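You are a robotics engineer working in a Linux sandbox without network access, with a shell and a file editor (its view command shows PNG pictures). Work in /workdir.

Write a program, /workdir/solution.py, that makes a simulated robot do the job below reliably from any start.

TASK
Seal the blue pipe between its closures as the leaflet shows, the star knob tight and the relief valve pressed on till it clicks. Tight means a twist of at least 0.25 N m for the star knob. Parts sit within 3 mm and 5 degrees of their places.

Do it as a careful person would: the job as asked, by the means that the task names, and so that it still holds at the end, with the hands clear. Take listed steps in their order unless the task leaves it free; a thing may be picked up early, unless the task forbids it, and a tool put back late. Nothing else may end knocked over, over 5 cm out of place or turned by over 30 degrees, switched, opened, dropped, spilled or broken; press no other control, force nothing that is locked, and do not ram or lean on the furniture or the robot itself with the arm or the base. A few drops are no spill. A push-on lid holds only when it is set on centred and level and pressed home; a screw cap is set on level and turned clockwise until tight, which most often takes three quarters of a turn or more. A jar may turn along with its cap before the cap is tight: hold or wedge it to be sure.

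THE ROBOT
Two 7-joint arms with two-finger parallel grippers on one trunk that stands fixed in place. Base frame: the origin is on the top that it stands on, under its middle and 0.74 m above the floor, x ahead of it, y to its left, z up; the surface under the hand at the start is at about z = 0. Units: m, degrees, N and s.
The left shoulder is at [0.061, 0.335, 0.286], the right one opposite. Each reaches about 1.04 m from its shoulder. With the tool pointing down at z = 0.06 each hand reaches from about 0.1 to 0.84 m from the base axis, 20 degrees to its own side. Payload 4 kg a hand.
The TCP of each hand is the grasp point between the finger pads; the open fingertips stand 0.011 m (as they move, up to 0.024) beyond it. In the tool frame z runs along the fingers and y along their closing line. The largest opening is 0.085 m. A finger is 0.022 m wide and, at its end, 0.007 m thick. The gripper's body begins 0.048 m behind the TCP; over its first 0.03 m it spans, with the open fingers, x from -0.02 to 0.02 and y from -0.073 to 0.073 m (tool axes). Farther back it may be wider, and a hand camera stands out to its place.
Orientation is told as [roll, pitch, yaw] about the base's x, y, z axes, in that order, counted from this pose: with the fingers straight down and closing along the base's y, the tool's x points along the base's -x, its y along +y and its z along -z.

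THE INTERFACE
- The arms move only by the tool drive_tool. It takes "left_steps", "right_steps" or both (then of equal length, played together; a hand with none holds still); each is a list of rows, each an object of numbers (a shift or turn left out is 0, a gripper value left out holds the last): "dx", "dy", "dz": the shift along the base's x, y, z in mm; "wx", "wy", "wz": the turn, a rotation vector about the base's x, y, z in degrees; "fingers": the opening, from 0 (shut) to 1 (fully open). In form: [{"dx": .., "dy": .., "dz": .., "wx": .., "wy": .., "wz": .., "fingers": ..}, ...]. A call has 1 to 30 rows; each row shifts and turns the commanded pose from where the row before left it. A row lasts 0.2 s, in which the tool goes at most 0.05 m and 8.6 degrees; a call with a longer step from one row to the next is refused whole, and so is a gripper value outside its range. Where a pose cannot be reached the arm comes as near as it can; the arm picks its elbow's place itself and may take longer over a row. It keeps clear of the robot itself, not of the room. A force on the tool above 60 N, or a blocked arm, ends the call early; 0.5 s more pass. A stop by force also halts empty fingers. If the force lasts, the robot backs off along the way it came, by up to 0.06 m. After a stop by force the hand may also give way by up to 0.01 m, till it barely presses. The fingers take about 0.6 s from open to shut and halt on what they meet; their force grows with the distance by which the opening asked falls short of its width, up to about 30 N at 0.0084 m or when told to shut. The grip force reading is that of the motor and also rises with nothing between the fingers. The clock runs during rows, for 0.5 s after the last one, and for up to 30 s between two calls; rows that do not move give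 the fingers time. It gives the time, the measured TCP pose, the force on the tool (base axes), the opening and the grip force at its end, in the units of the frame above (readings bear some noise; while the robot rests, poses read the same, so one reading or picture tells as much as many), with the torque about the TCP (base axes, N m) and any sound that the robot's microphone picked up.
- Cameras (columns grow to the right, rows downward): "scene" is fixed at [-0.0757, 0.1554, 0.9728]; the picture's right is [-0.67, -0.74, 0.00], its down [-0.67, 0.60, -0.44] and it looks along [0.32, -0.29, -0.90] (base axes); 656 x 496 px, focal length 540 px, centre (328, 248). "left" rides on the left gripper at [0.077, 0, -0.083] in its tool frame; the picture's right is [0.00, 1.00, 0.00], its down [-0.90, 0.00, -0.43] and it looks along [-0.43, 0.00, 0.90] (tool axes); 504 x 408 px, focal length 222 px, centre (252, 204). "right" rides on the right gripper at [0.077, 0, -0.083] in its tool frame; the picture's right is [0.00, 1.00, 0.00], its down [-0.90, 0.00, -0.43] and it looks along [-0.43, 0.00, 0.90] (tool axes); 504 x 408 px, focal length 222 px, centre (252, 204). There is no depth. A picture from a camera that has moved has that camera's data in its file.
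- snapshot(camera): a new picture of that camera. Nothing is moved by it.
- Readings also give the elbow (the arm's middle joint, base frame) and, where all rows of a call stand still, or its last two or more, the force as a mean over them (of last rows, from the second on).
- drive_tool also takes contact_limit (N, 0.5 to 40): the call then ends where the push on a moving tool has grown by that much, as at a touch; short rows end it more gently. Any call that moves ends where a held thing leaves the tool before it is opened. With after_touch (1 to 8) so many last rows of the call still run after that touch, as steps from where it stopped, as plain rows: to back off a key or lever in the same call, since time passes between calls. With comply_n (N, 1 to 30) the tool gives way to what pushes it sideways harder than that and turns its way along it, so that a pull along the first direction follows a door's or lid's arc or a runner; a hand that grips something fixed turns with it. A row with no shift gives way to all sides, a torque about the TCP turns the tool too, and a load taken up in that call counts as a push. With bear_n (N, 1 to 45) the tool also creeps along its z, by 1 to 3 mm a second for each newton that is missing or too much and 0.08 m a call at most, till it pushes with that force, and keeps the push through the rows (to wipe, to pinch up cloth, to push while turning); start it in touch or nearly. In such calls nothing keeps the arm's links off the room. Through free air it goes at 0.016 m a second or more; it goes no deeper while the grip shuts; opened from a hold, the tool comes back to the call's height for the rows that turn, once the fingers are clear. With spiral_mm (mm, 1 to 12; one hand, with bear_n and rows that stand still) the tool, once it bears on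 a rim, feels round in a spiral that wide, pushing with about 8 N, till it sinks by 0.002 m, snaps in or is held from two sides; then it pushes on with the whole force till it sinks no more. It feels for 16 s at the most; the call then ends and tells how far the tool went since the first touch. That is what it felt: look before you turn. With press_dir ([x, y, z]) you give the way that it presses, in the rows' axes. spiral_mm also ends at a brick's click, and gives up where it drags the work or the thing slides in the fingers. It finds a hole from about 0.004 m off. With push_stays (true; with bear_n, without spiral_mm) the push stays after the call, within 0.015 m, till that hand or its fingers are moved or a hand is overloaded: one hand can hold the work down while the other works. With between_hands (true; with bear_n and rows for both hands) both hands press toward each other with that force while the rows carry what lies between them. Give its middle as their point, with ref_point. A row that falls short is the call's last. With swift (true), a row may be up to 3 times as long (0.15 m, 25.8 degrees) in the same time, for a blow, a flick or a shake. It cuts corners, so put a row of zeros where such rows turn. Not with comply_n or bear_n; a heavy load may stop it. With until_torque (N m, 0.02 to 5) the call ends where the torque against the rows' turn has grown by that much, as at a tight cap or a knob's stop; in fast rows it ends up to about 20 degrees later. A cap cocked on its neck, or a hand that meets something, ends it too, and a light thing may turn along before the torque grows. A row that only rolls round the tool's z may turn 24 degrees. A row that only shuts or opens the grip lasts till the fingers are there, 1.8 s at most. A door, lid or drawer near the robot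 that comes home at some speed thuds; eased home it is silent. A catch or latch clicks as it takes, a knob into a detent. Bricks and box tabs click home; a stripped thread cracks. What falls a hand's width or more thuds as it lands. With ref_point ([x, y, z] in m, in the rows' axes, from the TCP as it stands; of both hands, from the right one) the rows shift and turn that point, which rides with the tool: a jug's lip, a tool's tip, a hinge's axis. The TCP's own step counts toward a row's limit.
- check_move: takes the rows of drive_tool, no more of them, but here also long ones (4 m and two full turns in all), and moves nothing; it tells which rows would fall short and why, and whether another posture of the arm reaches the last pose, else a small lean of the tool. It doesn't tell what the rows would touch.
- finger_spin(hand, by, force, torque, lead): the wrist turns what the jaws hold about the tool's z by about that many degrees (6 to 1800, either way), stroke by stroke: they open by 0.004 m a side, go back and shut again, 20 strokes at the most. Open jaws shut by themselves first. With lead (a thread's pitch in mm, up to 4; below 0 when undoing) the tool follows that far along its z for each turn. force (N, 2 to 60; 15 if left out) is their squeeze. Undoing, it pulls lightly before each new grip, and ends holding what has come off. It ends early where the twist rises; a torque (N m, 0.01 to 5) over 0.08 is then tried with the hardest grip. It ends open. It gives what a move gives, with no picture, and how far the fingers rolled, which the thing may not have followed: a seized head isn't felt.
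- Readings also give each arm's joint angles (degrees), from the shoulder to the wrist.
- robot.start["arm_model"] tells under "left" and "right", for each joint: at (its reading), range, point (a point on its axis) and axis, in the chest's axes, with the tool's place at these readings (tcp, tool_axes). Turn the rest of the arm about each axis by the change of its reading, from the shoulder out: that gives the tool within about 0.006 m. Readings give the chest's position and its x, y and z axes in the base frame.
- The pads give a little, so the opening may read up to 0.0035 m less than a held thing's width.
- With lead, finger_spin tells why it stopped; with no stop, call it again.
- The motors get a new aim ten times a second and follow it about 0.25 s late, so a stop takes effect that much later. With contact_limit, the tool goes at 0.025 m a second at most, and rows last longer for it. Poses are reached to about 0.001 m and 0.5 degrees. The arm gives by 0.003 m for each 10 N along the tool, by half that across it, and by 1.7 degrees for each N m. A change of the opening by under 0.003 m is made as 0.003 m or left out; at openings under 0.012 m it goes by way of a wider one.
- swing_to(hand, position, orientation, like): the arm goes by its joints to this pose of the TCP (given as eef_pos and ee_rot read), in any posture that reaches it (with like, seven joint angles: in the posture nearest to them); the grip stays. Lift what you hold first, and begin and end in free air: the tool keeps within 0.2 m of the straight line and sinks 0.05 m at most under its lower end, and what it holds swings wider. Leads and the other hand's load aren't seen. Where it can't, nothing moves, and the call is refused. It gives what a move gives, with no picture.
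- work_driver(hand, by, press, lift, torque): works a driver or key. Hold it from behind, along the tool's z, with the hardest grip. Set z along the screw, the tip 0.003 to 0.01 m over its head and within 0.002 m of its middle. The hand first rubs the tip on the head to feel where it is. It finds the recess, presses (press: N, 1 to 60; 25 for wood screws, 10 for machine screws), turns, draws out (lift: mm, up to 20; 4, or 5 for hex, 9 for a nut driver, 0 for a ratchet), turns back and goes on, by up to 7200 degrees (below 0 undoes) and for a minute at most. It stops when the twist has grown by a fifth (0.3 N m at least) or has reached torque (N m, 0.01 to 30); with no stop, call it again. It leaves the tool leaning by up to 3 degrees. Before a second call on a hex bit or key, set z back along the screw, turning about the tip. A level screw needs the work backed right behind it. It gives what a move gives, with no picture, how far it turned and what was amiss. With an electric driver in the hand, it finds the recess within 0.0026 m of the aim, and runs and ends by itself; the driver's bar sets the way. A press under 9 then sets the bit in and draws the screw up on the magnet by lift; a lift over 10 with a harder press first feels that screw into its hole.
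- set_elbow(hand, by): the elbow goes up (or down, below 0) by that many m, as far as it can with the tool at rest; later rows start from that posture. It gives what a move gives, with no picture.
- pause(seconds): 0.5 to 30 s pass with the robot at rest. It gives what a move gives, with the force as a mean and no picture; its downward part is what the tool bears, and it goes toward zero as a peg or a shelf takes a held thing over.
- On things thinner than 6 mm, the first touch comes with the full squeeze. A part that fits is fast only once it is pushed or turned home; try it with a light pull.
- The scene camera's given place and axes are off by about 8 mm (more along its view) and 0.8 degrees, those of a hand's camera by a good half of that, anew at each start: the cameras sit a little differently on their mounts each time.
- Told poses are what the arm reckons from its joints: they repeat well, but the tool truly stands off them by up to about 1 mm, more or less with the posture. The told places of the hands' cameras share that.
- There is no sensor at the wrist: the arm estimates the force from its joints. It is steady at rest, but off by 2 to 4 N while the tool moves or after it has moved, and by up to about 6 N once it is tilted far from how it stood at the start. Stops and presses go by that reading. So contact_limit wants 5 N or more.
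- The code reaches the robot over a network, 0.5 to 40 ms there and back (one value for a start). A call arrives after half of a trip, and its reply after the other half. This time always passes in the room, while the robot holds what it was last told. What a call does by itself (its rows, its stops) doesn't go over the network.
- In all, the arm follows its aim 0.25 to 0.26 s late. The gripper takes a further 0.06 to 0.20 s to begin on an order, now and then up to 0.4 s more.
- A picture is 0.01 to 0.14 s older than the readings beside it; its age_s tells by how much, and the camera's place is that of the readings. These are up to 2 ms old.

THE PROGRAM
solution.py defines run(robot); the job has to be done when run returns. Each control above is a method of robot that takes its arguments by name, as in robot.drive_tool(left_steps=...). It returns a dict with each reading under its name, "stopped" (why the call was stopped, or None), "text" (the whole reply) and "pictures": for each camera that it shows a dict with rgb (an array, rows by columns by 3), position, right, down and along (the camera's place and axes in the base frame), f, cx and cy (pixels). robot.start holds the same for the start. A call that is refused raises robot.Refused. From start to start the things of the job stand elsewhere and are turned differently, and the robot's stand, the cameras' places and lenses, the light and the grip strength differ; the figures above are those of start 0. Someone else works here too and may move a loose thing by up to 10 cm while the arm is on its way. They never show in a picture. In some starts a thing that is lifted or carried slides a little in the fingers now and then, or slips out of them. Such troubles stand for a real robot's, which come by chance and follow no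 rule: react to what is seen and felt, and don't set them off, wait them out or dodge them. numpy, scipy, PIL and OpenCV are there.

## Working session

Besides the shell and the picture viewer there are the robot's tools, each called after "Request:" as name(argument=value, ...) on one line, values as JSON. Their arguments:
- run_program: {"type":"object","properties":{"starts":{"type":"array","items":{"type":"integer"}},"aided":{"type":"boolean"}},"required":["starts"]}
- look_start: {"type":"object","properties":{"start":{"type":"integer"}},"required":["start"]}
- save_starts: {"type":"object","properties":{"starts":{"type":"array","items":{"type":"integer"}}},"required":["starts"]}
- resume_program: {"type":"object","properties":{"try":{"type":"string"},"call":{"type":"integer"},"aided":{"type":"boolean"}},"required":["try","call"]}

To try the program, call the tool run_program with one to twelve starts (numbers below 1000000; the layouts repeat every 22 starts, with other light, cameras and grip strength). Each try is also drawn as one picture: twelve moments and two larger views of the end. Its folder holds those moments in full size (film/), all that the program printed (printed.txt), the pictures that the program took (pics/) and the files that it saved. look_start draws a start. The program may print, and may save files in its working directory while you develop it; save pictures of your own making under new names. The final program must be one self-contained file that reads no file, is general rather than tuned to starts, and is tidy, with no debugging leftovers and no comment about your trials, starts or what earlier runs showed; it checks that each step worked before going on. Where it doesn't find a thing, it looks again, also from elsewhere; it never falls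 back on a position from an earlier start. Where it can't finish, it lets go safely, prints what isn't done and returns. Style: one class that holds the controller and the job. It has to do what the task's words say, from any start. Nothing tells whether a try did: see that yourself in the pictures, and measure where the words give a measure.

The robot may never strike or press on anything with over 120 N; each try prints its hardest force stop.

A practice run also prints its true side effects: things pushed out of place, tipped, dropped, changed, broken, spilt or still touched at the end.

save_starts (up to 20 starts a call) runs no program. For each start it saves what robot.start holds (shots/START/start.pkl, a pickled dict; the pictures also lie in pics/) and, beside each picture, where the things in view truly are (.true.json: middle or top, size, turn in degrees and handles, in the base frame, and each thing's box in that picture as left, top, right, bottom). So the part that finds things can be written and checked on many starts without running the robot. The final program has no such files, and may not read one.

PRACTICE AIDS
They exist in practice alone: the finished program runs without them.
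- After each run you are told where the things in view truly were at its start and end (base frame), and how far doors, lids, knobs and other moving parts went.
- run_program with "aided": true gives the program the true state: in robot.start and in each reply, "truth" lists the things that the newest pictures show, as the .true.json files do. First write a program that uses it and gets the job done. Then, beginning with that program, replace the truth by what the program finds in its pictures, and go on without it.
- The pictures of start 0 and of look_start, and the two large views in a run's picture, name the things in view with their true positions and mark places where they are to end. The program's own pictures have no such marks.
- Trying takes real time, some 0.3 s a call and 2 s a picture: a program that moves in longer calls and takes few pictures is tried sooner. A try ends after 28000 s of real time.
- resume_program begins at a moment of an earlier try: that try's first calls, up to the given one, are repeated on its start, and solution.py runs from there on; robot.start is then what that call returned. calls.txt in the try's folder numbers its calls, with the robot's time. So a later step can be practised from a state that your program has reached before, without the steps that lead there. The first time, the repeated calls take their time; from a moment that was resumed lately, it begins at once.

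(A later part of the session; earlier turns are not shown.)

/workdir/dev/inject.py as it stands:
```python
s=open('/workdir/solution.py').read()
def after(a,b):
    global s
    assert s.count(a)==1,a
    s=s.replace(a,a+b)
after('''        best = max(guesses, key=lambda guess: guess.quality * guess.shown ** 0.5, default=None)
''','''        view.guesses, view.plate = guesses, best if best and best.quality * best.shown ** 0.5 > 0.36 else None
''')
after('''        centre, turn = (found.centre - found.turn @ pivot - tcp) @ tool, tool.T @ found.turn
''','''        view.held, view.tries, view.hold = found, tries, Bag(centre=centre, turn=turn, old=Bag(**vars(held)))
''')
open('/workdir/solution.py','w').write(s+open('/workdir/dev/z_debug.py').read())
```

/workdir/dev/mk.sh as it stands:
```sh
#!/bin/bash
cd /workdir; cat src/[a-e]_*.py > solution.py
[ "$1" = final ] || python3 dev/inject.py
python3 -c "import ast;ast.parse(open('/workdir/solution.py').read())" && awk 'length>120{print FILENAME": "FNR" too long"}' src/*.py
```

View /workdir/runs/046_start105/film.png

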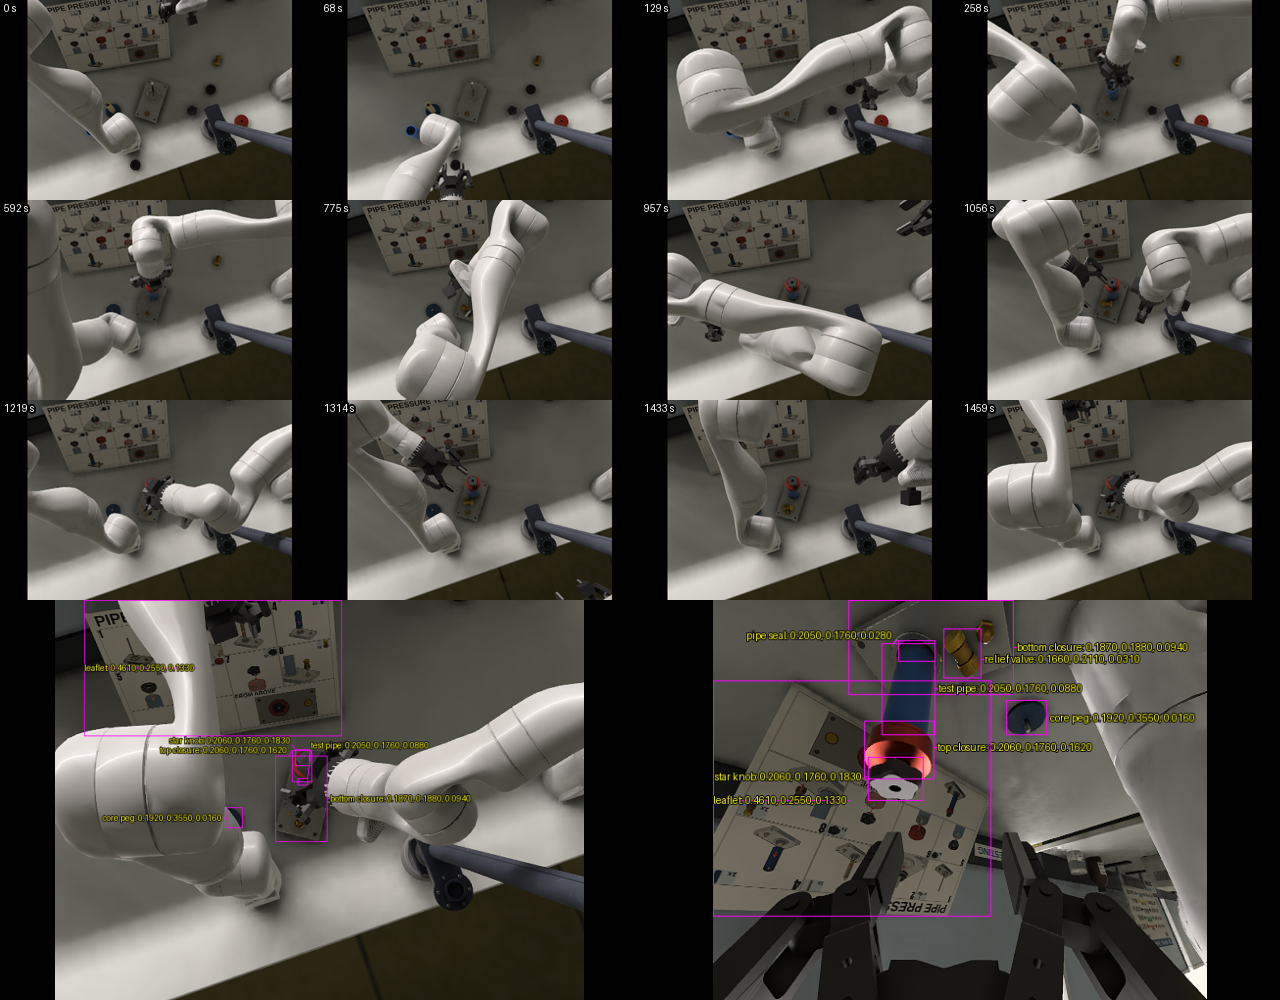

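```bash
cd /workdir; ls runs/046_start105 runs/046_start105/pics | tr '\n' ' '; echo; grep -n "finger_spin" runs/046_start105/calls.txt; awk '$1>=235 && $1<=345' runs/046_start105/calls.txt | tr '\n' ';'
```

```text
runs/046_start105: calls.txt film film.png pics printed.txt solution.py  runs/046_start105/pics: 000_left.json 000_left.png 000_right.json 000_right.png 000_scene.json 000_scene.png 002_right.json 002_right.png 006_left.json 006_left.png 009_right.json 009_right.png 016_left.json 016_left.png 018_left.json 018_left.png 021_scene.json 021_scene.png 028_left.json 028_left.png 030_right.json 030_right.png 037_left.json 037_left.png 040_left.json 040_left.png 044_left.json 044_left.png 046_left.json 046_left.png 050_left.json 050_left.png 058_left.json 058_left.png 061_left.json 061_left.png 064_left.json 064_left.png 069_left.json 069_left.png 080_right.json 080_right.png 082_right.json 082_right.png 085_right.json 085_right.png 088_right.json 088_right.png 094_right.json 094_right.png 097_right.json 097_right.png 100_right.json 100_right.png 103_right.json 103_right.png 106_right.json 106_right.png 115_left.json 115_left.png 117_left.json 117_left.png 120_left.json 120_left.png 122_left.json 122_left.png 129_left.json 129_left.png 133_left.json 133_left.png 135_left.json 135_left.png 137_left.json 137_left.png 142_left.json 142_left.png 148_right.json 148_right.png 150_right.json 150_right.png 153_right.json 153_right.png 155_right.json 155_right.png 161_right.json 161_right.png 164_right.json 164_right.png 167_right.json 167_right.png 169_right.json 169_right.png 172_right.json 172_right.png 178_scene.json 178_scene.png 185_right.json 185_right.png 192_left.json 192_left.png 195_left.json 195_left.png 198_left.json 198_left.png 200_left.json 200_left.png 203_left.json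 203_left.png 205_left.json 205_left.png 208_left.json 208_left.png 210_left.json 210_left.png 213_left.json 213_left.png 223_right.json 223_right.png 225_right.json 225_right.png 228_right.json 228_right.png 230_right.json 230_right.png 233_right.json 233_right.png 238_right.json 238_right.png 243_right.json 243_right.png 247_right.json 247_right.png 249_right.json 249_right.png 253_right.json 253_right.png 255_right.json 255_right.png 261_right.json 261_right.png 263_right.json 263_right.png 266_right.json 266_right.png 270_right.json 270_right.png 279_right.json 279_right.png 287_left.json 287_left.png 289_left.json 289_left.png 292_left.json 292_left.png 294_left.json 294_left.png 297_left.json 297_left.png 301_left.json 301_left.png 304_left.json 304_left.png 310_left.json 310_left.png 313_left.json 313_left.png 319_left.json 319_left.png 323_left.json 323_left.png 327_left.json 327_left.png 331_left.json 331_left.png 337_left.json 337_left.png 343_scene.json 343_scene.png 345_left.json 345_left.png 347_left.json 347_left.png 353_left.json 353_left.png 356_left.json 356_left.png 360_left.json 360_left.png 366_left.json 366_left.png 370_left.json 370_left.png 372_left.json 372_left.png 374_left.json 374_left.png 377_scene.json 377_scene.png 382_left.json 382_left.png 383_scene.json 383_scene.png 386_left.json 386_left.png 388_left.json 388_left.png 402_left.json 402_left.png 405_left.json 405_left.png 406_scene.json 406_scene.png 412_left.json 412_left.png 414_left.json 414_left.png 433_left.json 433_left.png 436_left.json 436_left.png 438_left.json 438_left.png 452_left.json 452_left.png 453_scene.json 453_scene.png 460_right.json 460_right.png 465_left.json 465_left.png 467_left.json 467_left.png 484_left.json 484_left.png 486_left.json 486_left.png 487_scene.json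 487_scene.png 490_left.json 490_left.png 493_left.json 493_left.png 494_scene.json 494_scene.png 498_left.json 498_left.png 500_left.json 500_left.png 514_left.json 514_left.png 516_left.json 516_left.png 517_scene.json 517_scene.png 519_right.json 519_right.png 520_scene.json 520_scene.png 528_right.json 528_right.png 530_right.json 530_right.png 532_scene.json 532_scene.png 541_left.json 541_left.png 545_left.json 545_left.png 547_left.json 547_left.png 562_left.json 562_left.png 567_right.json 567_right.png 568_scene.json 568_scene.png 571_left.json 571_left.png 573_left.json 573_left.png 587_left.json 587_left.png 589_left.json 589_left.png 590_scene.json 590_scene.png 595_right.json 595_right.png 596_scene.json 596_scene.png 598_left.json 598_left.png 600_left.json 600_left.png 602_left.json 602_left.png 603_scene.json 603_scene.png 605_right.json 605_right.png 610_left.json 610_left.png 612_left.json 612_left.png 627_left.json 627_left.png 628_scene.json 628_scene.png 632_right.json 632_right.png 633_scene.json 633_scene.png 638_left.json 638_left.png 640_left.json 640_left.png 655_left.json 655_left.png 665_right.json 665_right.png 667_right.json 667_right.png 676_scene.json 676_scene.png 681_left.json 681_left.png 684_left.json 684_left.png 685_scene.json 685_scene.png 687_right.json 687_right.png 688_scene.json 688_scene.png 691_left.json 691_left.png 692_scene.json 692_scene.png 694_right.json 694_right.png 701_right.json 701_right.png 702_scene.json 702_scene.png 706_left.json 706_left.png 708_left.json 708_left.png 717_scene.json 717_scene.png 720_left.json 720_left.png 724_left.json 724_left.png 726_left.json 726_left.png 743_left.json 743_left.png 747_left.json 747_left.png 748_scene.json 748_scene.png 765_right.json 765_right.png 771_left.json 771_left.png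 772_scene.json 772_scene.png 774_left.json 774_left.png 778_right.json 778_right.png 780_right.json 780_right.png 788_scene.json 788_scene.png 789_scene.json 789_scene.png 
232:232 469.8 s finger_spin
233:233 531.1 s finger_spin
234:234 592.3 s finger_spin
235:235 606.5 s finger_spin
236:236 618.2 s finger_spin
235 606.5 s finger_spin;236 618.2 s finger_spin;237 618.2 s snapshot;238 619.4 s drive_tool;239 622.5 s swing_to;240 623.6 s drive_tool;241 626.7 s swing_to;242 628.7 s swing_to;243 630.9 s swing_to;244 630.9 s snapshot;245 632.3 s drive_tool;246 632.3 s snapshot;247 633.5 s drive_tool;248 634.7 s drive_tool;249 634.7 s snapshot;250 637.7 s drive_tool;251 637.7 s snapshot;252 638.8 s drive_tool;253 641.7 s drive_tool;254 641.8 s snapshot;255 643.8 s swing_to;256 647.1 s swing_to;257 650.2 s swing_to;258 650.2 s snapshot;259 658.0 s drive_tool;260 658.0 s snapshot;261 659.2 s drive_tool;262 659.9 s drive_tool;263 660.6 s drive_tool;264 662.1 s drive_tool;265 663.2 s drive_tool;266 663.2 s snapshot;267 664.7 s drive_tool;268 665.8 s drive_tool;269 665.8 s snapshot;270 666.6 s drive_tool;271 667.3 s drive_tool;272 668.0 s drive_tool;273 669.4 s drive_tool;274 670.5 s drive_tool;275 670.5 s snapshot;276 671.3 s drive_tool;277 672.8 s drive_tool;278 673.9 s drive_tool;279 673.9 s snapshot;280 674.6 s drive_tool;281 676.1 s drive_tool;282 677.2 s drive_tool;283 677.2 s snapshot;284 678.0 s drive_tool;285 679.5 s drive_tool;286 680.6 s drive_tool;287 680.6 s snapshot;288 681.4 s drive_tool;289 682.1 s drive_tool;290 682.8 s drive_tool;291 684.2 s drive_tool;292 685.5 s drive_tool;293 685.5 s snapshot;294 686.3 s drive_tool;295 687.7 s drive_tool;296 688.9 s drive_tool;297 691.4 s drive_tool;298 692.3 s drive_tool;299 692.3 s snapshot;300 693.1 s swing_to;301 693.1 s snapshot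;302 700.9 s drive_tool;303 700.9 s snapshot;304 701.7 s drive_tool;305 702.4 s drive_tool;306 703.1 s drive_tool;307 704.6 s drive_tool;308 705.7 s drive_tool;309 705.7 s snapshot;310 707.2 s drive_tool;311 708.3 s drive_tool;312 708.3 s snapshot;313 709.1 s drive_tool;314 710.6 s drive_tool;315 711.7 s drive_tool;316 711.7 s snapshot;317 712.5 s drive_tool;318 713.2 s drive_tool;319 713.9 s drive_tool;320 715.3 s drive_tool;321 716.4 s drive_tool;322 716.4 s snapshot;323 717.2 s drive_tool;324 719.4 s drive_tool;325 720.3 s drive_tool;326 720.3 s snapshot;327 721.6 s drive_tool;328 721.6 s snapshot;329 723.0 s drive_tool;330 723.0 s snapshot;331 724.1 s drive_tool;332 727.6 s drive_tool;333 727.6 s snapshot;334 732.4 s swing_to;335 737.0 s swing_to;336 737.0 s snapshot;337 737.0 s snapshot;338 739.7 s drive_tool;339 742.0 s swing_to;340 742.0 s snapshot;341 743.5 s drive_tool;342 743.5 s snapshot;343 748.1 s drive_tool;344 749.9 s drive_tool;345 750.6 s drive_tool;
```

```bash
cd /workdir; cat > dev/m3.py <<'E'
import sys,glob,cv2,numpy as np
run=glob.glob('/workdir/runs/*'+sys.argv[1])[-1]; a,b=int(sys.argv[2]),int(sys.argv[3]); crop=len(sys.argv)>4
fs=[f for f in sorted(glob.glob(run+'/pics/*.png')) if a<=int(f.split('/')[-1][:3])<=b]
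T=[]
for f in fs:
    im=cv2.imread(f); im=cv2.resize(im,(504,408))
    if crop: im=cv2.resize(im[110:314,126:378],(504,408),interpolation=cv2.INTER_CUBIC)
    im=cv2.resize(im,(378,306),interpolation=cv2.INTER_AREA); cv2.putText(im,f.split('/')[-1][:-4],(4,16),0,.55,(0,255,0),1); T.append(im)
while len(T)%4: T.append(0*T[0])
cv2.imwrite('/tmp/w.png',np.vstack([np.hstack(T[i:i+4]) for i in range(0,len(T),4)]))
E
python3 dev/m3.py 046_start105 285 376 crop
```

```text
(no output)
```

View /tmp/w.png

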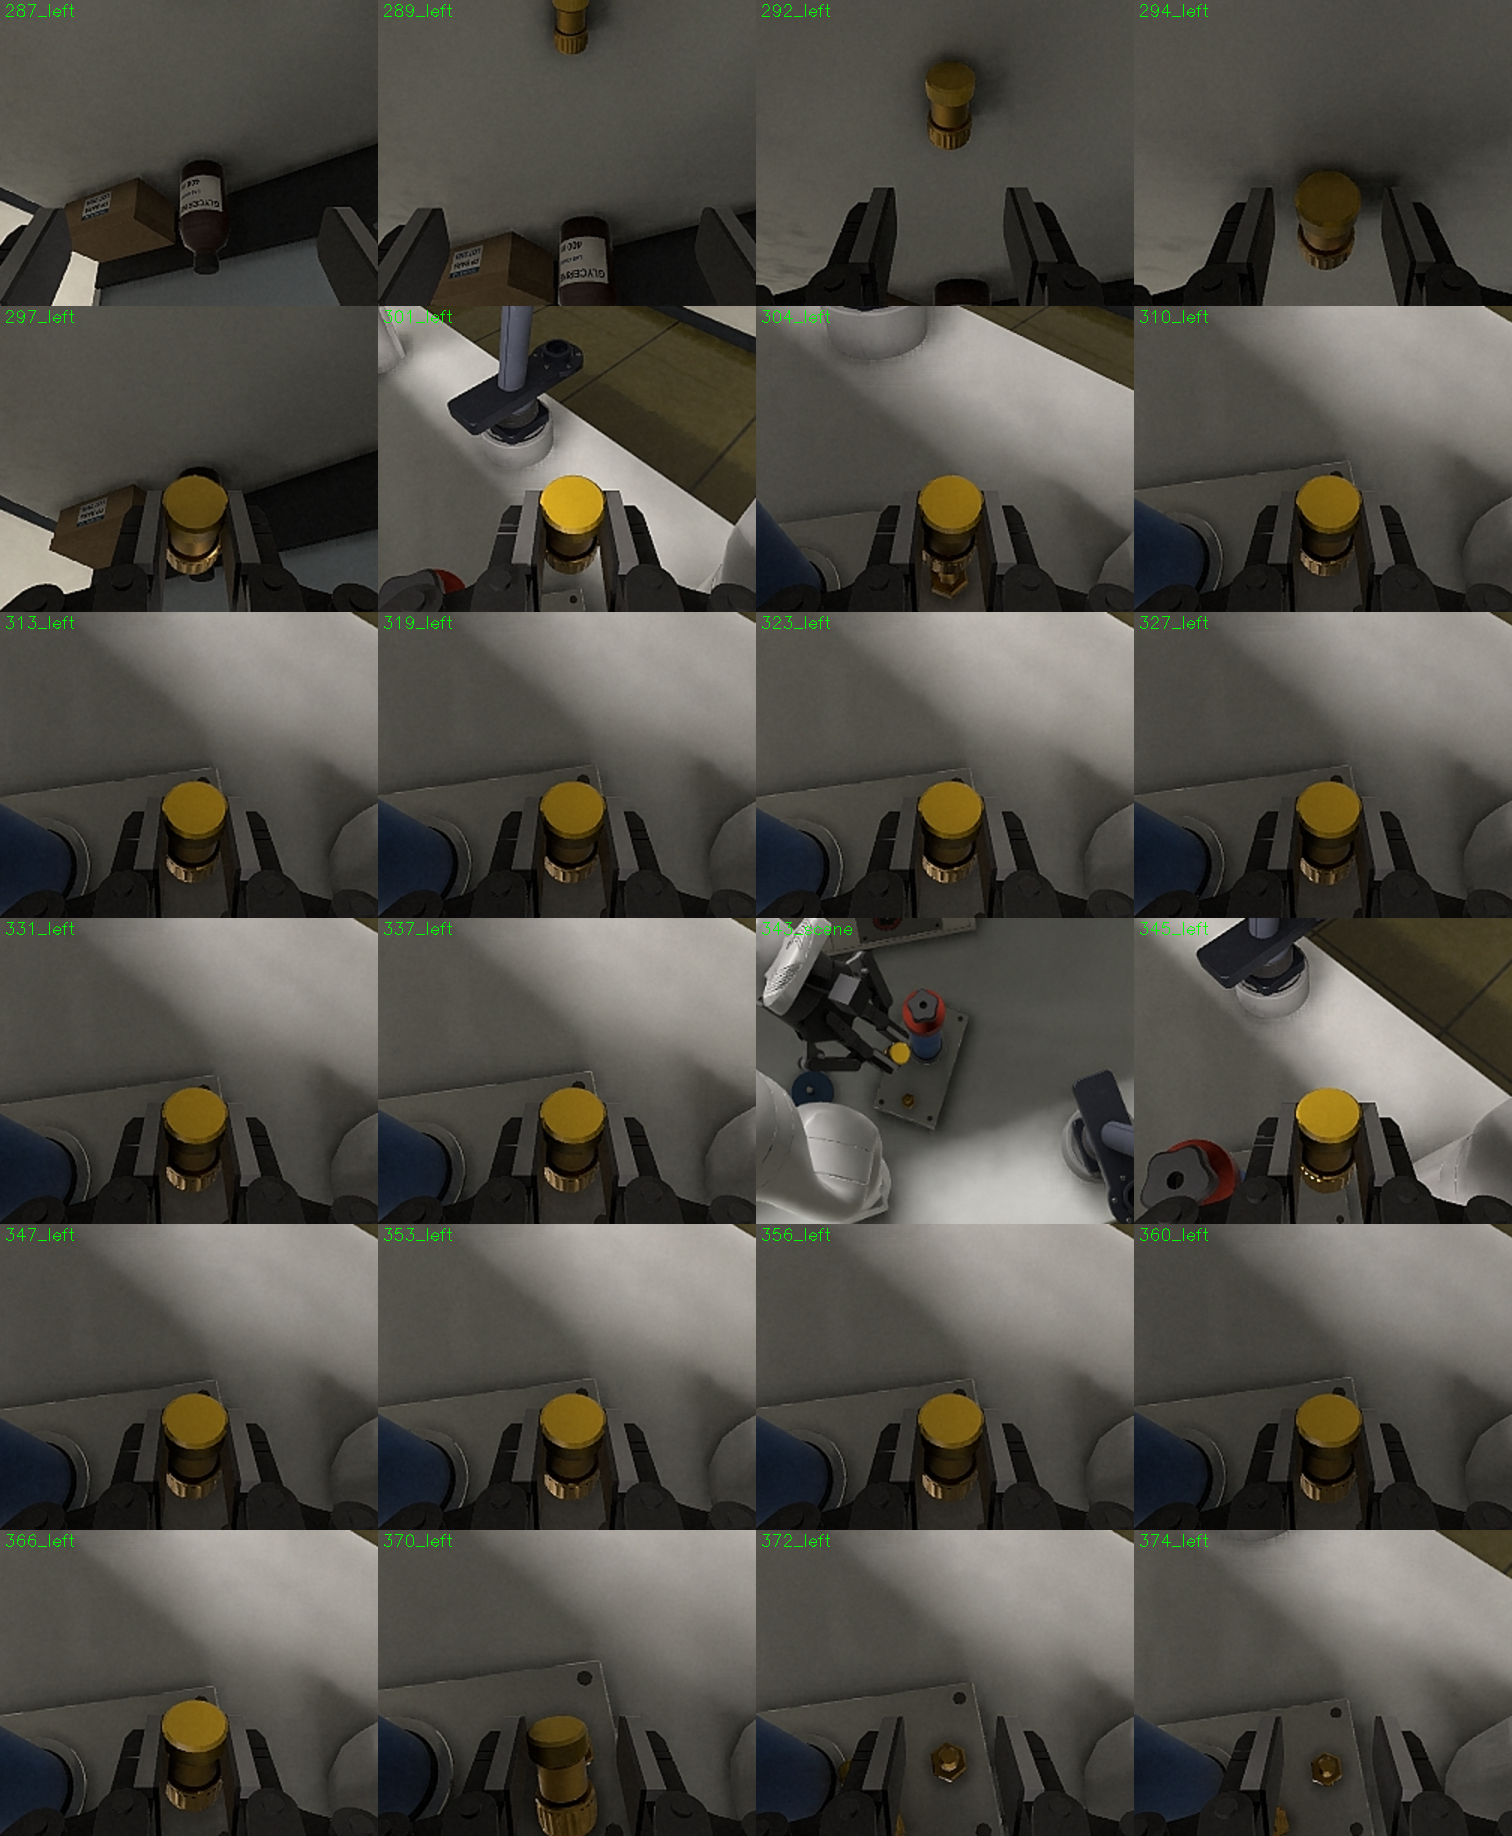

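```bash
cd /workdir; dev/mk.sh; python3 dev/m3.py 046_start104 60 200 crop
```

```text
(no output)
```

Request:
run_program(starts=[104,105,109], aided=true)

```text
start 104: the program ran to its end; ended at 1474 s after 699 calls; force stops 0; side effects: pt pipe on the floor; picture: runs/047_start104/film.png
truly, at the start (base frame, m): bottom closure middle [0.219, -0.053, 0.094], turned 31.0 degrees; pipe seal middle [0.234, -0.247, 0.008], turned -4.0 degrees; filler core middle [0.019, -0.209, 0.065], turned 123.0 degrees; test pipe middle [0.19, -0.341, 0.06], turned -103.0 degrees; pipe seal middle [0.149, 0.159, 0.008], turned 65.0 degrees; top closure middle [0.308, 0.205, 0.01], turned 60.0 degrees; star knob middle [0.076, 0.149, 0.012], turned 107.0 degrees; relief valve middle [0.205, 0.227, 0.011], turned -4.0 degrees
truly, at the end (base frame, m): bottom closure middle [0.219, -0.053, 0.094], turned 31.0 degrees; pipe seal middle [0.2, -0.064, 0.028], turned 30.0 degrees; filler core middle [0.199, -0.064, 0.077], turned 31.0 degrees; pipe seal middle [0.149, 0.159, 0.008], turned 65.0 degrees; top closure middle [0.308, 0.205, 0.01], turned 60.0 degrees; star knob middle [0.076, 0.149, 0.012], turned 107.0 degrees; relief valve middle [0.205, 0.227, 0.011], turned -4.0 degrees; leaflet middle [-0.182, 0.058, 0.133], turned 83.0 degrees; core peg middle [0.019, -0.208, 0.016], turned 123.0 degrees
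Setback: the seal slipped out of the hand
Setback: the seal is not where it was
Setback: the filler core slipped out of the hand
Setback: the pipe slipped out of the hand
Setback: the pipe, the base plate or the leaflet is not to be found
Setback: the pipe, the base plate or the leaflet is not to be found
Setback: the pipe, the base plate or the leaflet is not to be found
Setback: the pipe, the base plate or the leaflet is not to be found
Setback: the pipe, the base plate or the leaflet is not to be found
Setback: the pipe, the base plate or the leaflet is not to be found
Setback: the pipe, the base plate or the leaflet is not to be found
Not done: pipe, upper seal, top closure, star knob, relief valve

start 105: the program ran to its end; ended at 667 s after 275 calls; force stops 0; side effects: none; picture: runs/047_start105/film.png
truly, at the start (base frame, m): bottom closure middle [0.181, 0.196, 0.094], turned 144.0 degrees; pipe seal middle [-0.037, 0.335, 0.008], turned -122.0 degrees; filler core middle [0.192, 0.355, 0.065], turned -72.0 degrees; test pipe middle [0.122, 0.438, 0.06], turned -61.0 degrees; pipe seal middle [0.149, -0.047, 0.008], turned -91.0 degrees; top closure middle [-0.013, -0.114, 0.01], turned -83.0 degrees; star knob middle [0.09, 0.056, 0.012], turned -80.0 degrees; relief valve middle [0.255, -0.121, 0.011], turned 146.0 degrees; leaflet middle [0.461, 0.255, 0.133], turned -99.0 degrees; reagent bottle middle [0.54, -0.29, 0.078], turned -105.0 degrees
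truly, at the end (base frame, m): bottom closure middle [0.182, 0.197, 0.094], turned 143.0 degrees; pipe seal middle [0.199, 0.184, 0.028], turned -23.0 degrees; test pipe middle [0.199, 0.184, 0.088], turned -92.0 degrees; top closure middle [0.199, 0.183, 0.162], turned -129.0 degrees; star knob middle [0.2, 0.183, 0.183], turned 165.0 degrees; relief valve middle [0.136, 0.232, 0.048], turned 45.0 degrees; reagent bottle middle [0.54, -0.29, 0.078], turned -105.0 degrees; core peg middle [0.192, 0.355, 0.016], turned -72.0 degrees; leaflet middle [0.461, 0.255, 0.133], turned -99.0 degrees
Setback: the seal slipped out of the hand
Setback: there is no free way for the left arm
The pipe is sealed, the star knob is tight and the relief valve is on.

start 109: the program ran to its end; ended at 567 s after 233 calls; force stops 0; side effects: none; picture: runs/047_start109/film.png
truly, at the start (base frame, m): 
truly, at the end (base frame, m): bottom closure middle [0.179, 0.055, 0.094], turned -103.0 degrees; pipe seal middle [0.184, 0.077, 0.028], turned 8.0 degrees; test pipe middle [0.183, 0.077, 0.088], turned -26.0 degrees; top closure middle [0.184, 0.077, 0.162], turned 26.0 degrees; star knob middle [0.184, 0.077, 0.183], turned 28.0 degrees; relief valve middle [0.166, -0.001, 0.048], turned -45.0 degrees; leaflet middle [0.374, 0.15, 0.133], turned -91.0 degrees; reagent bottle middle [0.54, -0.39, 0.078], turned -105.0 degrees; core peg middle [0.193, 0.288, 0.016], turned -110.0 degrees; retain box middle [0.54, -0.57, 0.038], turned -93.0 degrees
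The pipe is sealed, the star knob is tight and the relief valve is on.
```

```bash
cd /workdir; awk '/STEP relief valve/{f=1} f' runs/047_start105/debug.txt | cut -c1-260 | head -60; echo; awk '/STEP relief valve/{f=1} f' runs/047_start109/debug.txt | cut -c1-260 | head -50
```

```text
STEP relief valve 599.0
  PLAN relief valve [ 254.9 -120.4   11.2] left cost 4.42 pick 0.20 drop 2.11 tilt 25 slant 65 [ 78.3  40.4   0.  120.4  88.4  16.9  50.8]
    602.2 r swing_to dev2 -> [ 455.7 -100.5  372. ] [0.1, -0.2, 155.6] F [1.4, -0.6, 1.0] w 53.1 0.1 
    603.3 l drive 1x{'fingers': 1.0}  -> [266.8 120.8 776.3] [-48.5, -22.8, 25.9] F [-0.4, -0.2, 1.5] w 85.3 0.0 
    605.3 l swing_to dev3 -> [336.  -31.5 576.4] [-26.1, -27.8, 9.0] F [0.6, 0.4, 2.0] w 85.3 0.0 
    606.3 l swing_to dev2 -> [334.  -64.  508.8] [-19.7, -28.9, 1.7] F [-0.1, 1.0, 3.2] w 85.3 0.1 
    608.3 l swing_to dev1 -> [ 243.1 -112.4  263. ] [0.1, -25.1, -34.4] F [0.0, -0.1, 2.0] w 85.3 0.1 
   LOOK 67 left 0.1s noplate [(0.0, 0.0)]
         peg[192. 354.] p0 q0.90 l0.15 u1.7 | *valve[ 255. -120.] p90 q0.82 l0.15 u1.5 e[-0.3  0.6  0.2] T90
    609.7 l drive 4x{'dy': -0.02, 'dz': -23.63, 'wy': 0.03, 'wz': 0.06}  -> [ 243.1 -112.   168.1] [0.1, -25.1, -34.3] F [0.0, -0.2, 3.1] w 85.3 0.1 
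   LOOK 68 left 0.1s noplate [(0.0, 0.0)]
         peg[192. 354.] p0 q0.90 l0.15 u1.7 | *valve[ 255. -120.] p90 q0.77 l0.15 u1.2 e[-0.1  0.5  0.2] T90
    610.9 l drive 1x{'fingers': 0.46}  -> [ 242.7 -111.8  168.9] [-0.1, -24.8, -34.3] F [-1.0, -0.8, 2.8] w 39.7 0.0 
    612.0 l drive 3x{'dx': 0.19, 'dy': -0.27, 'dz': -26.81, 'wx': -0.01, 'wy': -0.07, 'wz': 0.07}  -> [ 243.7 -112.8   88.4] [0.2, -25.1, -34.3] F [-0.9, 0.5, 1.3] w 39.7 0.1 
   LOOK 69 left 0.1s noplate [(0.0, 0.0)]
         peg[192. 354.] p0 q0.90 l0.15 u1.7 | *valve[ 255. -120.] p90 q0.81 l0.15 u1.2 e[0.2 0.9 0.2] T90
    615.2 l drive 2x{'dx': -0.07, 'dy': 0.3, 'dz': -29.96, 'wx': -0.05, 'wy': 0.09, 'wz': -0.08} {'contact_limit': 12} -> [ 243.7 -113.1   29.1] [0.1, -25.2, -34.2] F [-0.6, 1.8, 3.4] w 39.7 0.1 
   LOOK 70 left 0.1s noplate [(0.0, 0.0)]
         peg[192. 354.] p0 q0.90 l0.15 u1.7 | *valve[ 255. -120.] p90 q0.81 l0.15 u1.2 e[0.2 0.9 0.2] T90
    616.1 l drive 1x{'dx': -0.14, 'dy': 0.9, 'dz': -0.62, 'wx': 0.04, 'wy': 0.22, 'wz': -0.22}  -> [ 243.3 -111.6   27.8] [-0.4, -24.9, -34.5] F [-1.3, 1.7, 2.9] w 39.7 0.0 
    616.8 l drive 1x{'dx': 0.26, 'dy': -0.6, 'dz': 0.68, 'wx': 0.24, 'wy': -0.29, 'wz': 0.29}  -> [ 244.4 -111.9   28.3] [0.2, -24.8, -34.2] F [-0.9, -1.4, 2.3] w 39.7 0.0 
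    617.5 l drive 1x{'dx': -0.84, 'dy': -0.3, 'dz': 0.18, 'wx': -0.26, 'wy': -0.06, 'wz': -0.26}  -> [ 242.7 -112.7   29. ] [-0.3, -24.9, -34.6] F [-0.5, 0.6, 0.7] w 39.7 0.0 
      joints [ 81.   40.2   4.  120.6  87.7  14.1  51. ]
    618.7 l drive 1x{'fingers': 0.0}  -> [ 242.6 -112.8   29. ] [-0.3, -24.9, -34.6] F [-0.9, 0.6, 1.7] w 20.8 41.0 
    621.6 l drive 12x{'dz': 19.53}  -> [ 242.8 -112.6  263.5] [-0.1, -25.3, -34.6] F [-0.9, 0.4, 1.0] w 20.8 41.3 
   LOOK 71 left 0.1s noplate [(0.0, 0.0)] | HELD q[0.52, 0.53, 0.36, 0.11, 0.55, 0.5, 0.45] s0.56 d[-0.1  0.2 -0.1] r[-0. -0. -0.] e[-1.   0.2 -0. ] T90 now e[-1.2  0.1 -0.2] T90
    624.2 l swing_to dev1 -> [ 49.5  17.1 392.4] [-12.2, -24.7, -27.8] F [0.1, -0.9, 2.0] w 20.8 40.6 
    628.2 l swing_to dev7 -> [ 82.4 192.8 318.9] [5.9, 40.2, -15.4] F [-0.1, 1.0, 2.4] w 20.8 40.7 
    631.5 l swing_to dev0 -> [127.7 223.7 275.5] [4.7, 57.2, 24.9] F [0.4, -0.8, 2.3] w 20.8 40.4 
    633.4 l swing_to dev0 -> [143.9 239.  270. ] [-0.1, 64.6, 42.2] F [-0.7, 1.0, 2.5] w 20.8 40.4 
    634.2 l swing_to dev1 -> [146.5 242.4 269.7] [0.2, 65.3, 45.2] F [-1.5, 1.0, 2.0] w 20.8 40.7 
   LOOK 72 left 0.1s plate q0.75 s0.38 u4.4 [180.5 196. ] yaw143.5 e[-0.5  0.  -0.5] | HELD q[0.6, 0.61, 0.61, 0.56, 0.6, 0.6, 0.6] s0.55 d[-0.1  0.3 -0.1] r[-0.1 -0.  -0.3] e[-0.2  0.   1.2] T2 now e[-0.1 -0.2  1.3] T2
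      joints [-52.3  28.2 -40.6 128.8 -17.6  85.  151.5]
    642.0 l drive 30x{'dx': 0.01, 'dy': 0.01, 'dz': -6.06, 'wx': 0.01, 'wy': -0.01} {'contact_limit': 8} -> [146.9 242.3  86.5] [-0.3, 64.7, 44.7] F [0.0, 0.6, 2.7] w 20.8 41.0 
      foot 51.9 (rest 33.5)
   LOOK 73 left 0.1s noplate [(0.65, 0.16)] | HELD q[0.4, 0.4, 0.38, 0.08, 0.62, 0.37, 0.34] s0.56 d[-0.1 -0.2 -0. ] r[0.  0.  0.1] e[ 0.6 -0.3  0.8] T1 now e[ 0.4 -0.2  0.9] T1
      joints [-43.1  60.1 -29.1 131.6  -4.8  51.7 153.2]
    643.9 l drive 7x{'dx': 0.01, 'dy': 0.05, 'dz': -4.35, 'wx': -0.02, 'wy': 0.04} {'contact_limit': 10} -> [146.5 242.3  68.9] [-0.2, 64.9, 44.8] F [-2.6, 0.9, 2.9] w 20.8 40.6 ["stopped in row 6 (left hand): the force on the tool changed by as much as was as
      foot 34.3 (rest 33.5)
    644.8 l drive 1x{'fingers': 0.39}  -> [146.8 243.5  68.5] [-0.2, 64.9, 44.8] F [0.4, 0.2, 2.3] w 33.6 0.1 
   LOOK 74 left 0.0s noplate [(0.54, 0.28)]
         peg[192. 354.] p0 q0.90 l0.15 u1.7
      SEAT relief valve foot 34.2 (rest 33.5, home 28.0) q0.55 s1.00 [0.  0.1] tilt 1  e[0.4 0.3 0.2] T2
    645.7 l drive 2x{'dz': 27.32}  -> [146.9 242.9 123.4] [-0.1, 64.7, 44.8] F [-0.4, 1.5, 2.6] w 33.6 0.1 
    646.8 l drive 1x{'fingers': 0.0}  -> [147.  243.1 123.4] [-0.2, 64.7, 44.8] F [0.3, 1.7, 3.4] w 0.0 32.5 
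    647.6 l drive 1x{'dx': -0.58, 'dy': -0.92, 'dz': -23.27, 'wx': -0.14, 'wy': 0.14}  -> [145.6 241.9 100. ] [-0.2, 64.9, 44.8] F [0.5, 0.7, 2.1] w 0.0 32.9 
      joints [-44.3  58.4 -31.  132.2  -4.8  53.2 151.8]
    648.4 l drive 1x{'dx': 0.82, 'dy': 0.28, 'dz': -2.0}  -> [147.  242.5  98.5] [-0.2, 65.0, 44.8] F [0.2, 1.4, 1.2] w 0.0 33.5 
    649.1 l drive 1x{'dx': -0.55, 'dy': -0.29, 'dz': -2.0}  -> [147.1 242.5  96.5] [-0.1, 65.0, 44.8] F [-0.1, 0.7, 2.5] w 0.0 32.6 
    649.8 l drive 1x{'dx': -0.62, 'dy': -0.32, 'dz': -2.0}  -> [145.7 241.9  94.5] [-0.2, 65.0, 44.8] F [-0.7, 2.0, 2.7] w 0.0 32.7 
    650.5 l drive 1x{'dx': 0.75, 'dy': 0.31, 'dz': -2.0}  -> [146.4 242.2  93.7] [-0.2, 65.2, 44.7] F [-2.0, 0.0, 6.8] w 0.0 30.3 
    651.2 l drive 1x{'dx': 0.12, 'dy': 0.04, 'dz': -2.0}  -> [145.7 242.1  93.4] [-0.3, 65.5, 44.6] F [0.1, 0.9, 10.5] w 0.0 31.3 
    651.9 l drive 1x{'dx': 0.88, 'dy': 0.22, 'dz': -2.0}  -> [146.  241.8  92.9] [-0.1, 65.7, 44.7] F [-1.0, 0.2, 13.6] w 0.0 31.0 
    652.6 l drive 1x{'dx': 0.67, 'dy': 0.53, 'dz': -2.0}  -> [146.2 242.6  92.2] [-0.2, 65.9, 44.6] F [-0.7, 0.1, 17.2] w 0.0 30.8 
    653.3 l drive 1x{'dx': 0.51, 'dy': -0.21, 'dz': -2.0}  -> [146.5 242.3  91.3] [-0.1, 66.2, 44.6] F [1.5, 0.6, 22.0] w 0.0 30.9 
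    654.0 l drive 1x{'dx': 0.32, 'dy': 0.13, 'dz': -2.0}  -> [147.4 243.   87.6] [0.0, 65.8, 44.8] F [1.1, 1.4, 16.5] w 0.0 30.9 ['heard: snap']
    654.8 l drive 1x{'dx': -0.7, 'dy': -0.65, 'dz': -2.0}  -> [147.2 242.9  87.6] [-0.2, 65.9, 44.6] F [3.9, 1.8, 21.3] w 0.0 30.8 
    655.5 l drive 1x{'dx': -0.49, 'dy': -0.51, 'dz': -2.0}  -> [147.  242.7  87.5] [-0.1, 66.1, 44.7] F [5.8, 4.4, 28.1] w 0.0 31.3 
    656.6 l drive 3x{'dx': -0.57, 'dy': 0.16, 'dz': 7.33}  -> [145.7 242.   99.7] [-0.1, 64.9, 44.8] F [-0.4, 1.0, 1.7] w 0.0 32.6 
    657.3 l drive 1x{'dx': 0.72, 'dy': 0.18, 'dz': 23.43, 'wx': -0.03, 'wy': -0.03, 'wz': 0.09}  -> [146.4 242.3 123.6] [-0.2, 64.8, 44.7] F [0.5, -1.7, 1.7] w 0.0 33.2 

STEP relief valve 496.4
  PLAN relief valve [ 185.5 -263.1   11.2] right cost 2.76 pick 0.60 drop 0.67 tilt 45 slant 45 [-29.6  55.3 -30.6 125.7   9.1  46.6 145. ]
    498.1 l swing_to dev1 -> [118.8 120.1 264.9] [5.3, 11.0, -71.7] F [-0.1, 0.7, 1.1] w 54.5 0.1 
    499.6 l swing_to dev1 -> [147.  149.2 256.9] [8.7, 20.1, -60.1] F [-0.5, 0.7, 0.9] w 54.5 0.0 
    502.2 l swing_to dev0 -> [219.3 194.7 278.6] [8.4, 21.7, -22.3] F [0.0, 0.6, -0.2] w 54.5 0.0 
    504.8 l swing_to dev9 -> [373.7 328.9 370.1] [0.1, 0.2, 41.4] F [-0.5, 1.3, 0.8] w 54.5 0.1 
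    506.1 r drive 1x{'fingers': 1.0}  -> [ 362.3 -409.6  369.5] [0.0, 0.0, -121.8] F [0.4, 1.1, -1.0] w 85.1 0.0 
    510.6 r swing_to dev0 -> [ 204.5 -273.   262. ] [-0.3, 45.1, -27.5] F [0.0, 0.5, -3.0] w 85.1 0.0 
   LOOK 58 right 0.1s plate q0.74 s0.81 u3.6 [180.9  55.3] yaw-103.4 e[ 1.9  0.3 -0.5]
         *valve[ 189. -264.] p90 q0.88 l0.15 u1.6 e[0.1 0.2 0.2] T90 | peg[194. 289.] p0 q0.87 l0.15 u1.9
    512.1 r drive 4x{'dx': 0.92, 'dy': -0.27, 'dz': -23.79, 'wx': 0.04, 'wy': -0.05, 'wz': -0.23}  -> [ 207.8 -274.4  166.6] [0.1, 45.2, -28.2] F [0.3, 1.7, -0.9] w 85.1 0.1 
   LOOK 59 right 0.1s plate q0.76 s0.64 u4.8 [180.8  55.4] yaw-103.3 e[ 1.8  0.4 -0.5]
         peg[194. 289.] p0 q0.87 l0.15 u1.9 | *valve[ 189. -264.] p90 q0.84 l0.15 u1.2 e[0.5 0.1 0.2] T90
    513.4 r drive 1x{'fingers': 0.46}  -> [ 207.7 -274.4  166.8] [0.1, 45.0, -28.2] F [0.3, 1.6, -0.8] w 39.1 0.0 
    514.5 r drive 3x{'dx': 0.33, 'dy': 0.15, 'dz': -26.65, 'wx': -0.02, 'wy': 0.01, 'wz': 0.24}  -> [ 209.  -273.7   86.5] [0.1, 45.2, -27.7] F [1.3, 0.3, -0.4] w 39.1 0.1 
   LOOK 60 right 0.1s plate q0.78 s0.39 u9.4 [180.8  56. ] yaw-102.9 e[ 1.8  1.  -0.5]
         *valve[ 190. -264.] p90 q0.87 l0.15 u0.9 e[0.9 0.3 0.2] T90 | peg[194. 289.] p0 q0.87 l0.15 u1.9
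    517.5 r drive 2x{'dx': 0.06, 'dy': 0.05, 'dz': -29.82, 'wx': -0.08, 'wy': -0.07, 'wz': 0.24} {'contact_limit': 12} -> [ 209.  -273.6   27.3] [-0.1, 44.8, -27.2] F [0.8, 1.2, 0.0] w 39.1 0.0 
   LOOK 61 right 0.0s noplate [(0.66, 0.01)]
         peg[194. 289.] p0 q0.87 l0.15 u1.9 | *valve[ 190. -264.] p90 q0.77 l0.15 u0.7 e[0.8 0.3 0.2] T90
      joints [-30.   55.5 -31.6 125.   10.1  47.3 143.8]
    518.7 r drive 1x{'fingers': 0.0}  -> [ 209.1 -273.6   27.2] [-0.1, 44.8, -27.2] F [1.0, 1.1, 0.0] w 20.7 28.7 
    521.6 r drive 12x{'dz': 19.58}  -> [ 209.  -273.1  262.6] [-0.1, 44.7, -27.2] F [-0.7, 1.0, -5.1] w 20.7 28.4 
   LOOK 62 right 0.1s plate q0.72 s0.81 u3.6 [180.6  55.1] yaw-103.1 e[ 1.6  0.1 -0.5] | HELD q[0.69, 0.79, 0.79, 0.8, 0.84, 0.76, 0.6] s0.83 d[0.2 0.2 0.2] r[ 0.   0.1 -0. ] e[0.6 0.  0.6] T90 now e[ 0.7 -0.2  0.6] T90
    524.9 r swing_to dev1 -> [ 229.8 -208.1  264.1] [-29.2, 31.8, -78.4] F [0.2, -2.4, -3.3] w 20.7 29.2 
    528.0 r swing_to dev0 -> [ 240.4 -139.7  269.8] [-39.7, 9.3, -116.4] F [-0.1, -1.9, -3.6] w 20.7 28.6 
    532.6 r swing_to dev2 -> [204.2 -43.2 276.3] [-27.7, -34.4, 179.6] F [1.4, 0.0, -1.5] w 20.7 28.6 
    535.0 r swing_to dev2 -> [179.4 -11.7 277.7] [-2.0, -44.9, 137.4] F [-1.1, 1.4, -0.7] w 20.7 28.9 
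    535.8 r swing_to dev1 -> [176.6 -11.7 276.3] [0.0, -44.9, 134.9] F [2.6, 1.2, -0.7] w 20.7 28.7 
   LOOK 63 right 0.1s plate q0.66 s0.41 u4.1 [178.8  56.1] yaw-102.7 e[-0.2  1.1 -0.5] | HELD q[0.5, 0.52, 0.5, 0.07, 0.62, 0.5, 0.46] s0.83 d[0.2 0.2 0.1] r[ 0.  0. -0.] e[0.3 0.4 0.3] now e[0.4 0.6 0.5]
      joints [  3.8  13.1 -32.1 119.1 -41.8  65.2 -57.4]
    543.5 r drive 30x{'dy': 0.01, 'dz': -6.03} {'contact_limit': 8} -> [176.4 -11.7  96.5] [-0.1, -44.9, 135.0] F [0.4, 1.6, -0.3] w 20.7 28.6 
      foot 54.7 (rest 33.5)
   LOOK 64 right 0.1s plate q0.79 s0.81 u2.6 [178.3  57.3] yaw-102.8 e[-0.7  2.3 -0.5] | HELD q[0.68, 0.67, 0.67, 0.14, 0.79, 0.66, 0.5] s0.83 d[0.1 0.2 0.1] r[-0.  0.  0.] e[1.1 0.4 0.5] now e[1.2 0.6 0.7]
    544.3 r drive 1x{'dx': 0.26, 'dy': 1.21, 'dz': -0.03, 'wx': 0.02, 'wy': 0.12}  -> [176.7  -9.7  96.5] [-0.1, -44.9, 134.9] F [0.1, 0.2, -1.0] w 20.7 28.6 
      joints [  7.9  42.1 -32.1 130.5 -49.7  31.  -32.4]
    546.2 r drive 7x{'dx': -0.01, 'dy': -0.12, 'dz': -4.75, 'wy': 0.02} {'contact_limit': 10} -> [177.1 -10.5  75.8] [-0.2, -44.9, 134.9] F [-1.6, 2.4, -3.5] w 20.7 28.4 ["stopped in row 7 (right hand): the force on the tool changed by as much as was asked; th
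      foot 34.0 (rest 33.5)
    547.1 r drive 1x{'fingers': 0.39}  -> [177.1 -10.5  75.7] [-0.1, -44.9, 134.9] F [-1.4, 1.8, -2.7] w 34.0 0.1 
   LOOK 65 right 0.0s plate q0.68 s0.75 u3.6 [178.1  57.8] yaw-102.7 e[-0.9  2.8 -0.5]
         *peg[194. 289.] p0 q0.87 l0.15 u1.9
      SEAT relief valve foot 33.4 (rest 33.5, home 28.0) q0.68 s1.00 [0.2 0.2] tilt 0  e[-0.4  1.  -0.6] T3
    548.1 r drive 2x{'dz': 26.02}  -> [177.3 -10.9 128. ] [0.4, -45.0, 134.8] F [0.4, 0.6, -2.0] w 34.0 0.0 
    549.2 r drive 1x{'fingers': 0.0}  -> [176.8 -10.9 127.8] [0.4, -45.0, 134.8] F [0.8, 1.4, -0.2] w 0.0 23.1 
    549.9 r drive 1x{'dx': -4.97, 'dy': 5.19, 'dz': -23.05, 'wx': 0.18, 'wy': -0.32, 'wz': -0.25}  -> [170.9  -5.9 105.2] [-0.3, -45.2, 134.8] F [-0.2, -1.2, 0.3] w 0.0 23.0 
    550.6 r drive 1x{'dx': 0.93, 'dy': 0.19, 'dz': -0.45, 'wx': -0.31, 'wy': -0.11, 'wz': 0.24}  -> [172.9  -6.  104.4] [-0.3, -44.6, 135.3] F [0.2, 0.2, -0.5] w 0.0 23.4 
    551.4 r drive 1x{'dx': -1.07, 'dy': 0.29, 'dz': 0.35, 'wx': 0.11, 'wy': 0.31, 'wz': -0.26}  -> [172.2  -5.3 104.1] [0.4, -45.1, 134.3] F [0.8, -1.7, -1.0] w 0.0 23.5 
      joints [  8.4  40.9 -32.9 130.5 -49.9  31.5 -34.4]
    552.1 r drive 1x{'dx': -0.23, 'dy': -0.4, 'dz': -2.0}  -> [171.4  -5.8 103.2] [0.4, -45.1, 134.3] F [-0.5, 0.6, -0.9] w 0.0 22.9 
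    552.8 r drive 1x{'dx': 0.57, 'dy': 0.1, 'dz': -2.0}  -> [172.1  -5.1 101.1] [0.4, -45.1, 134.3] F [-2.1, -1.1, -1.0] w 0.0 23.2 
```

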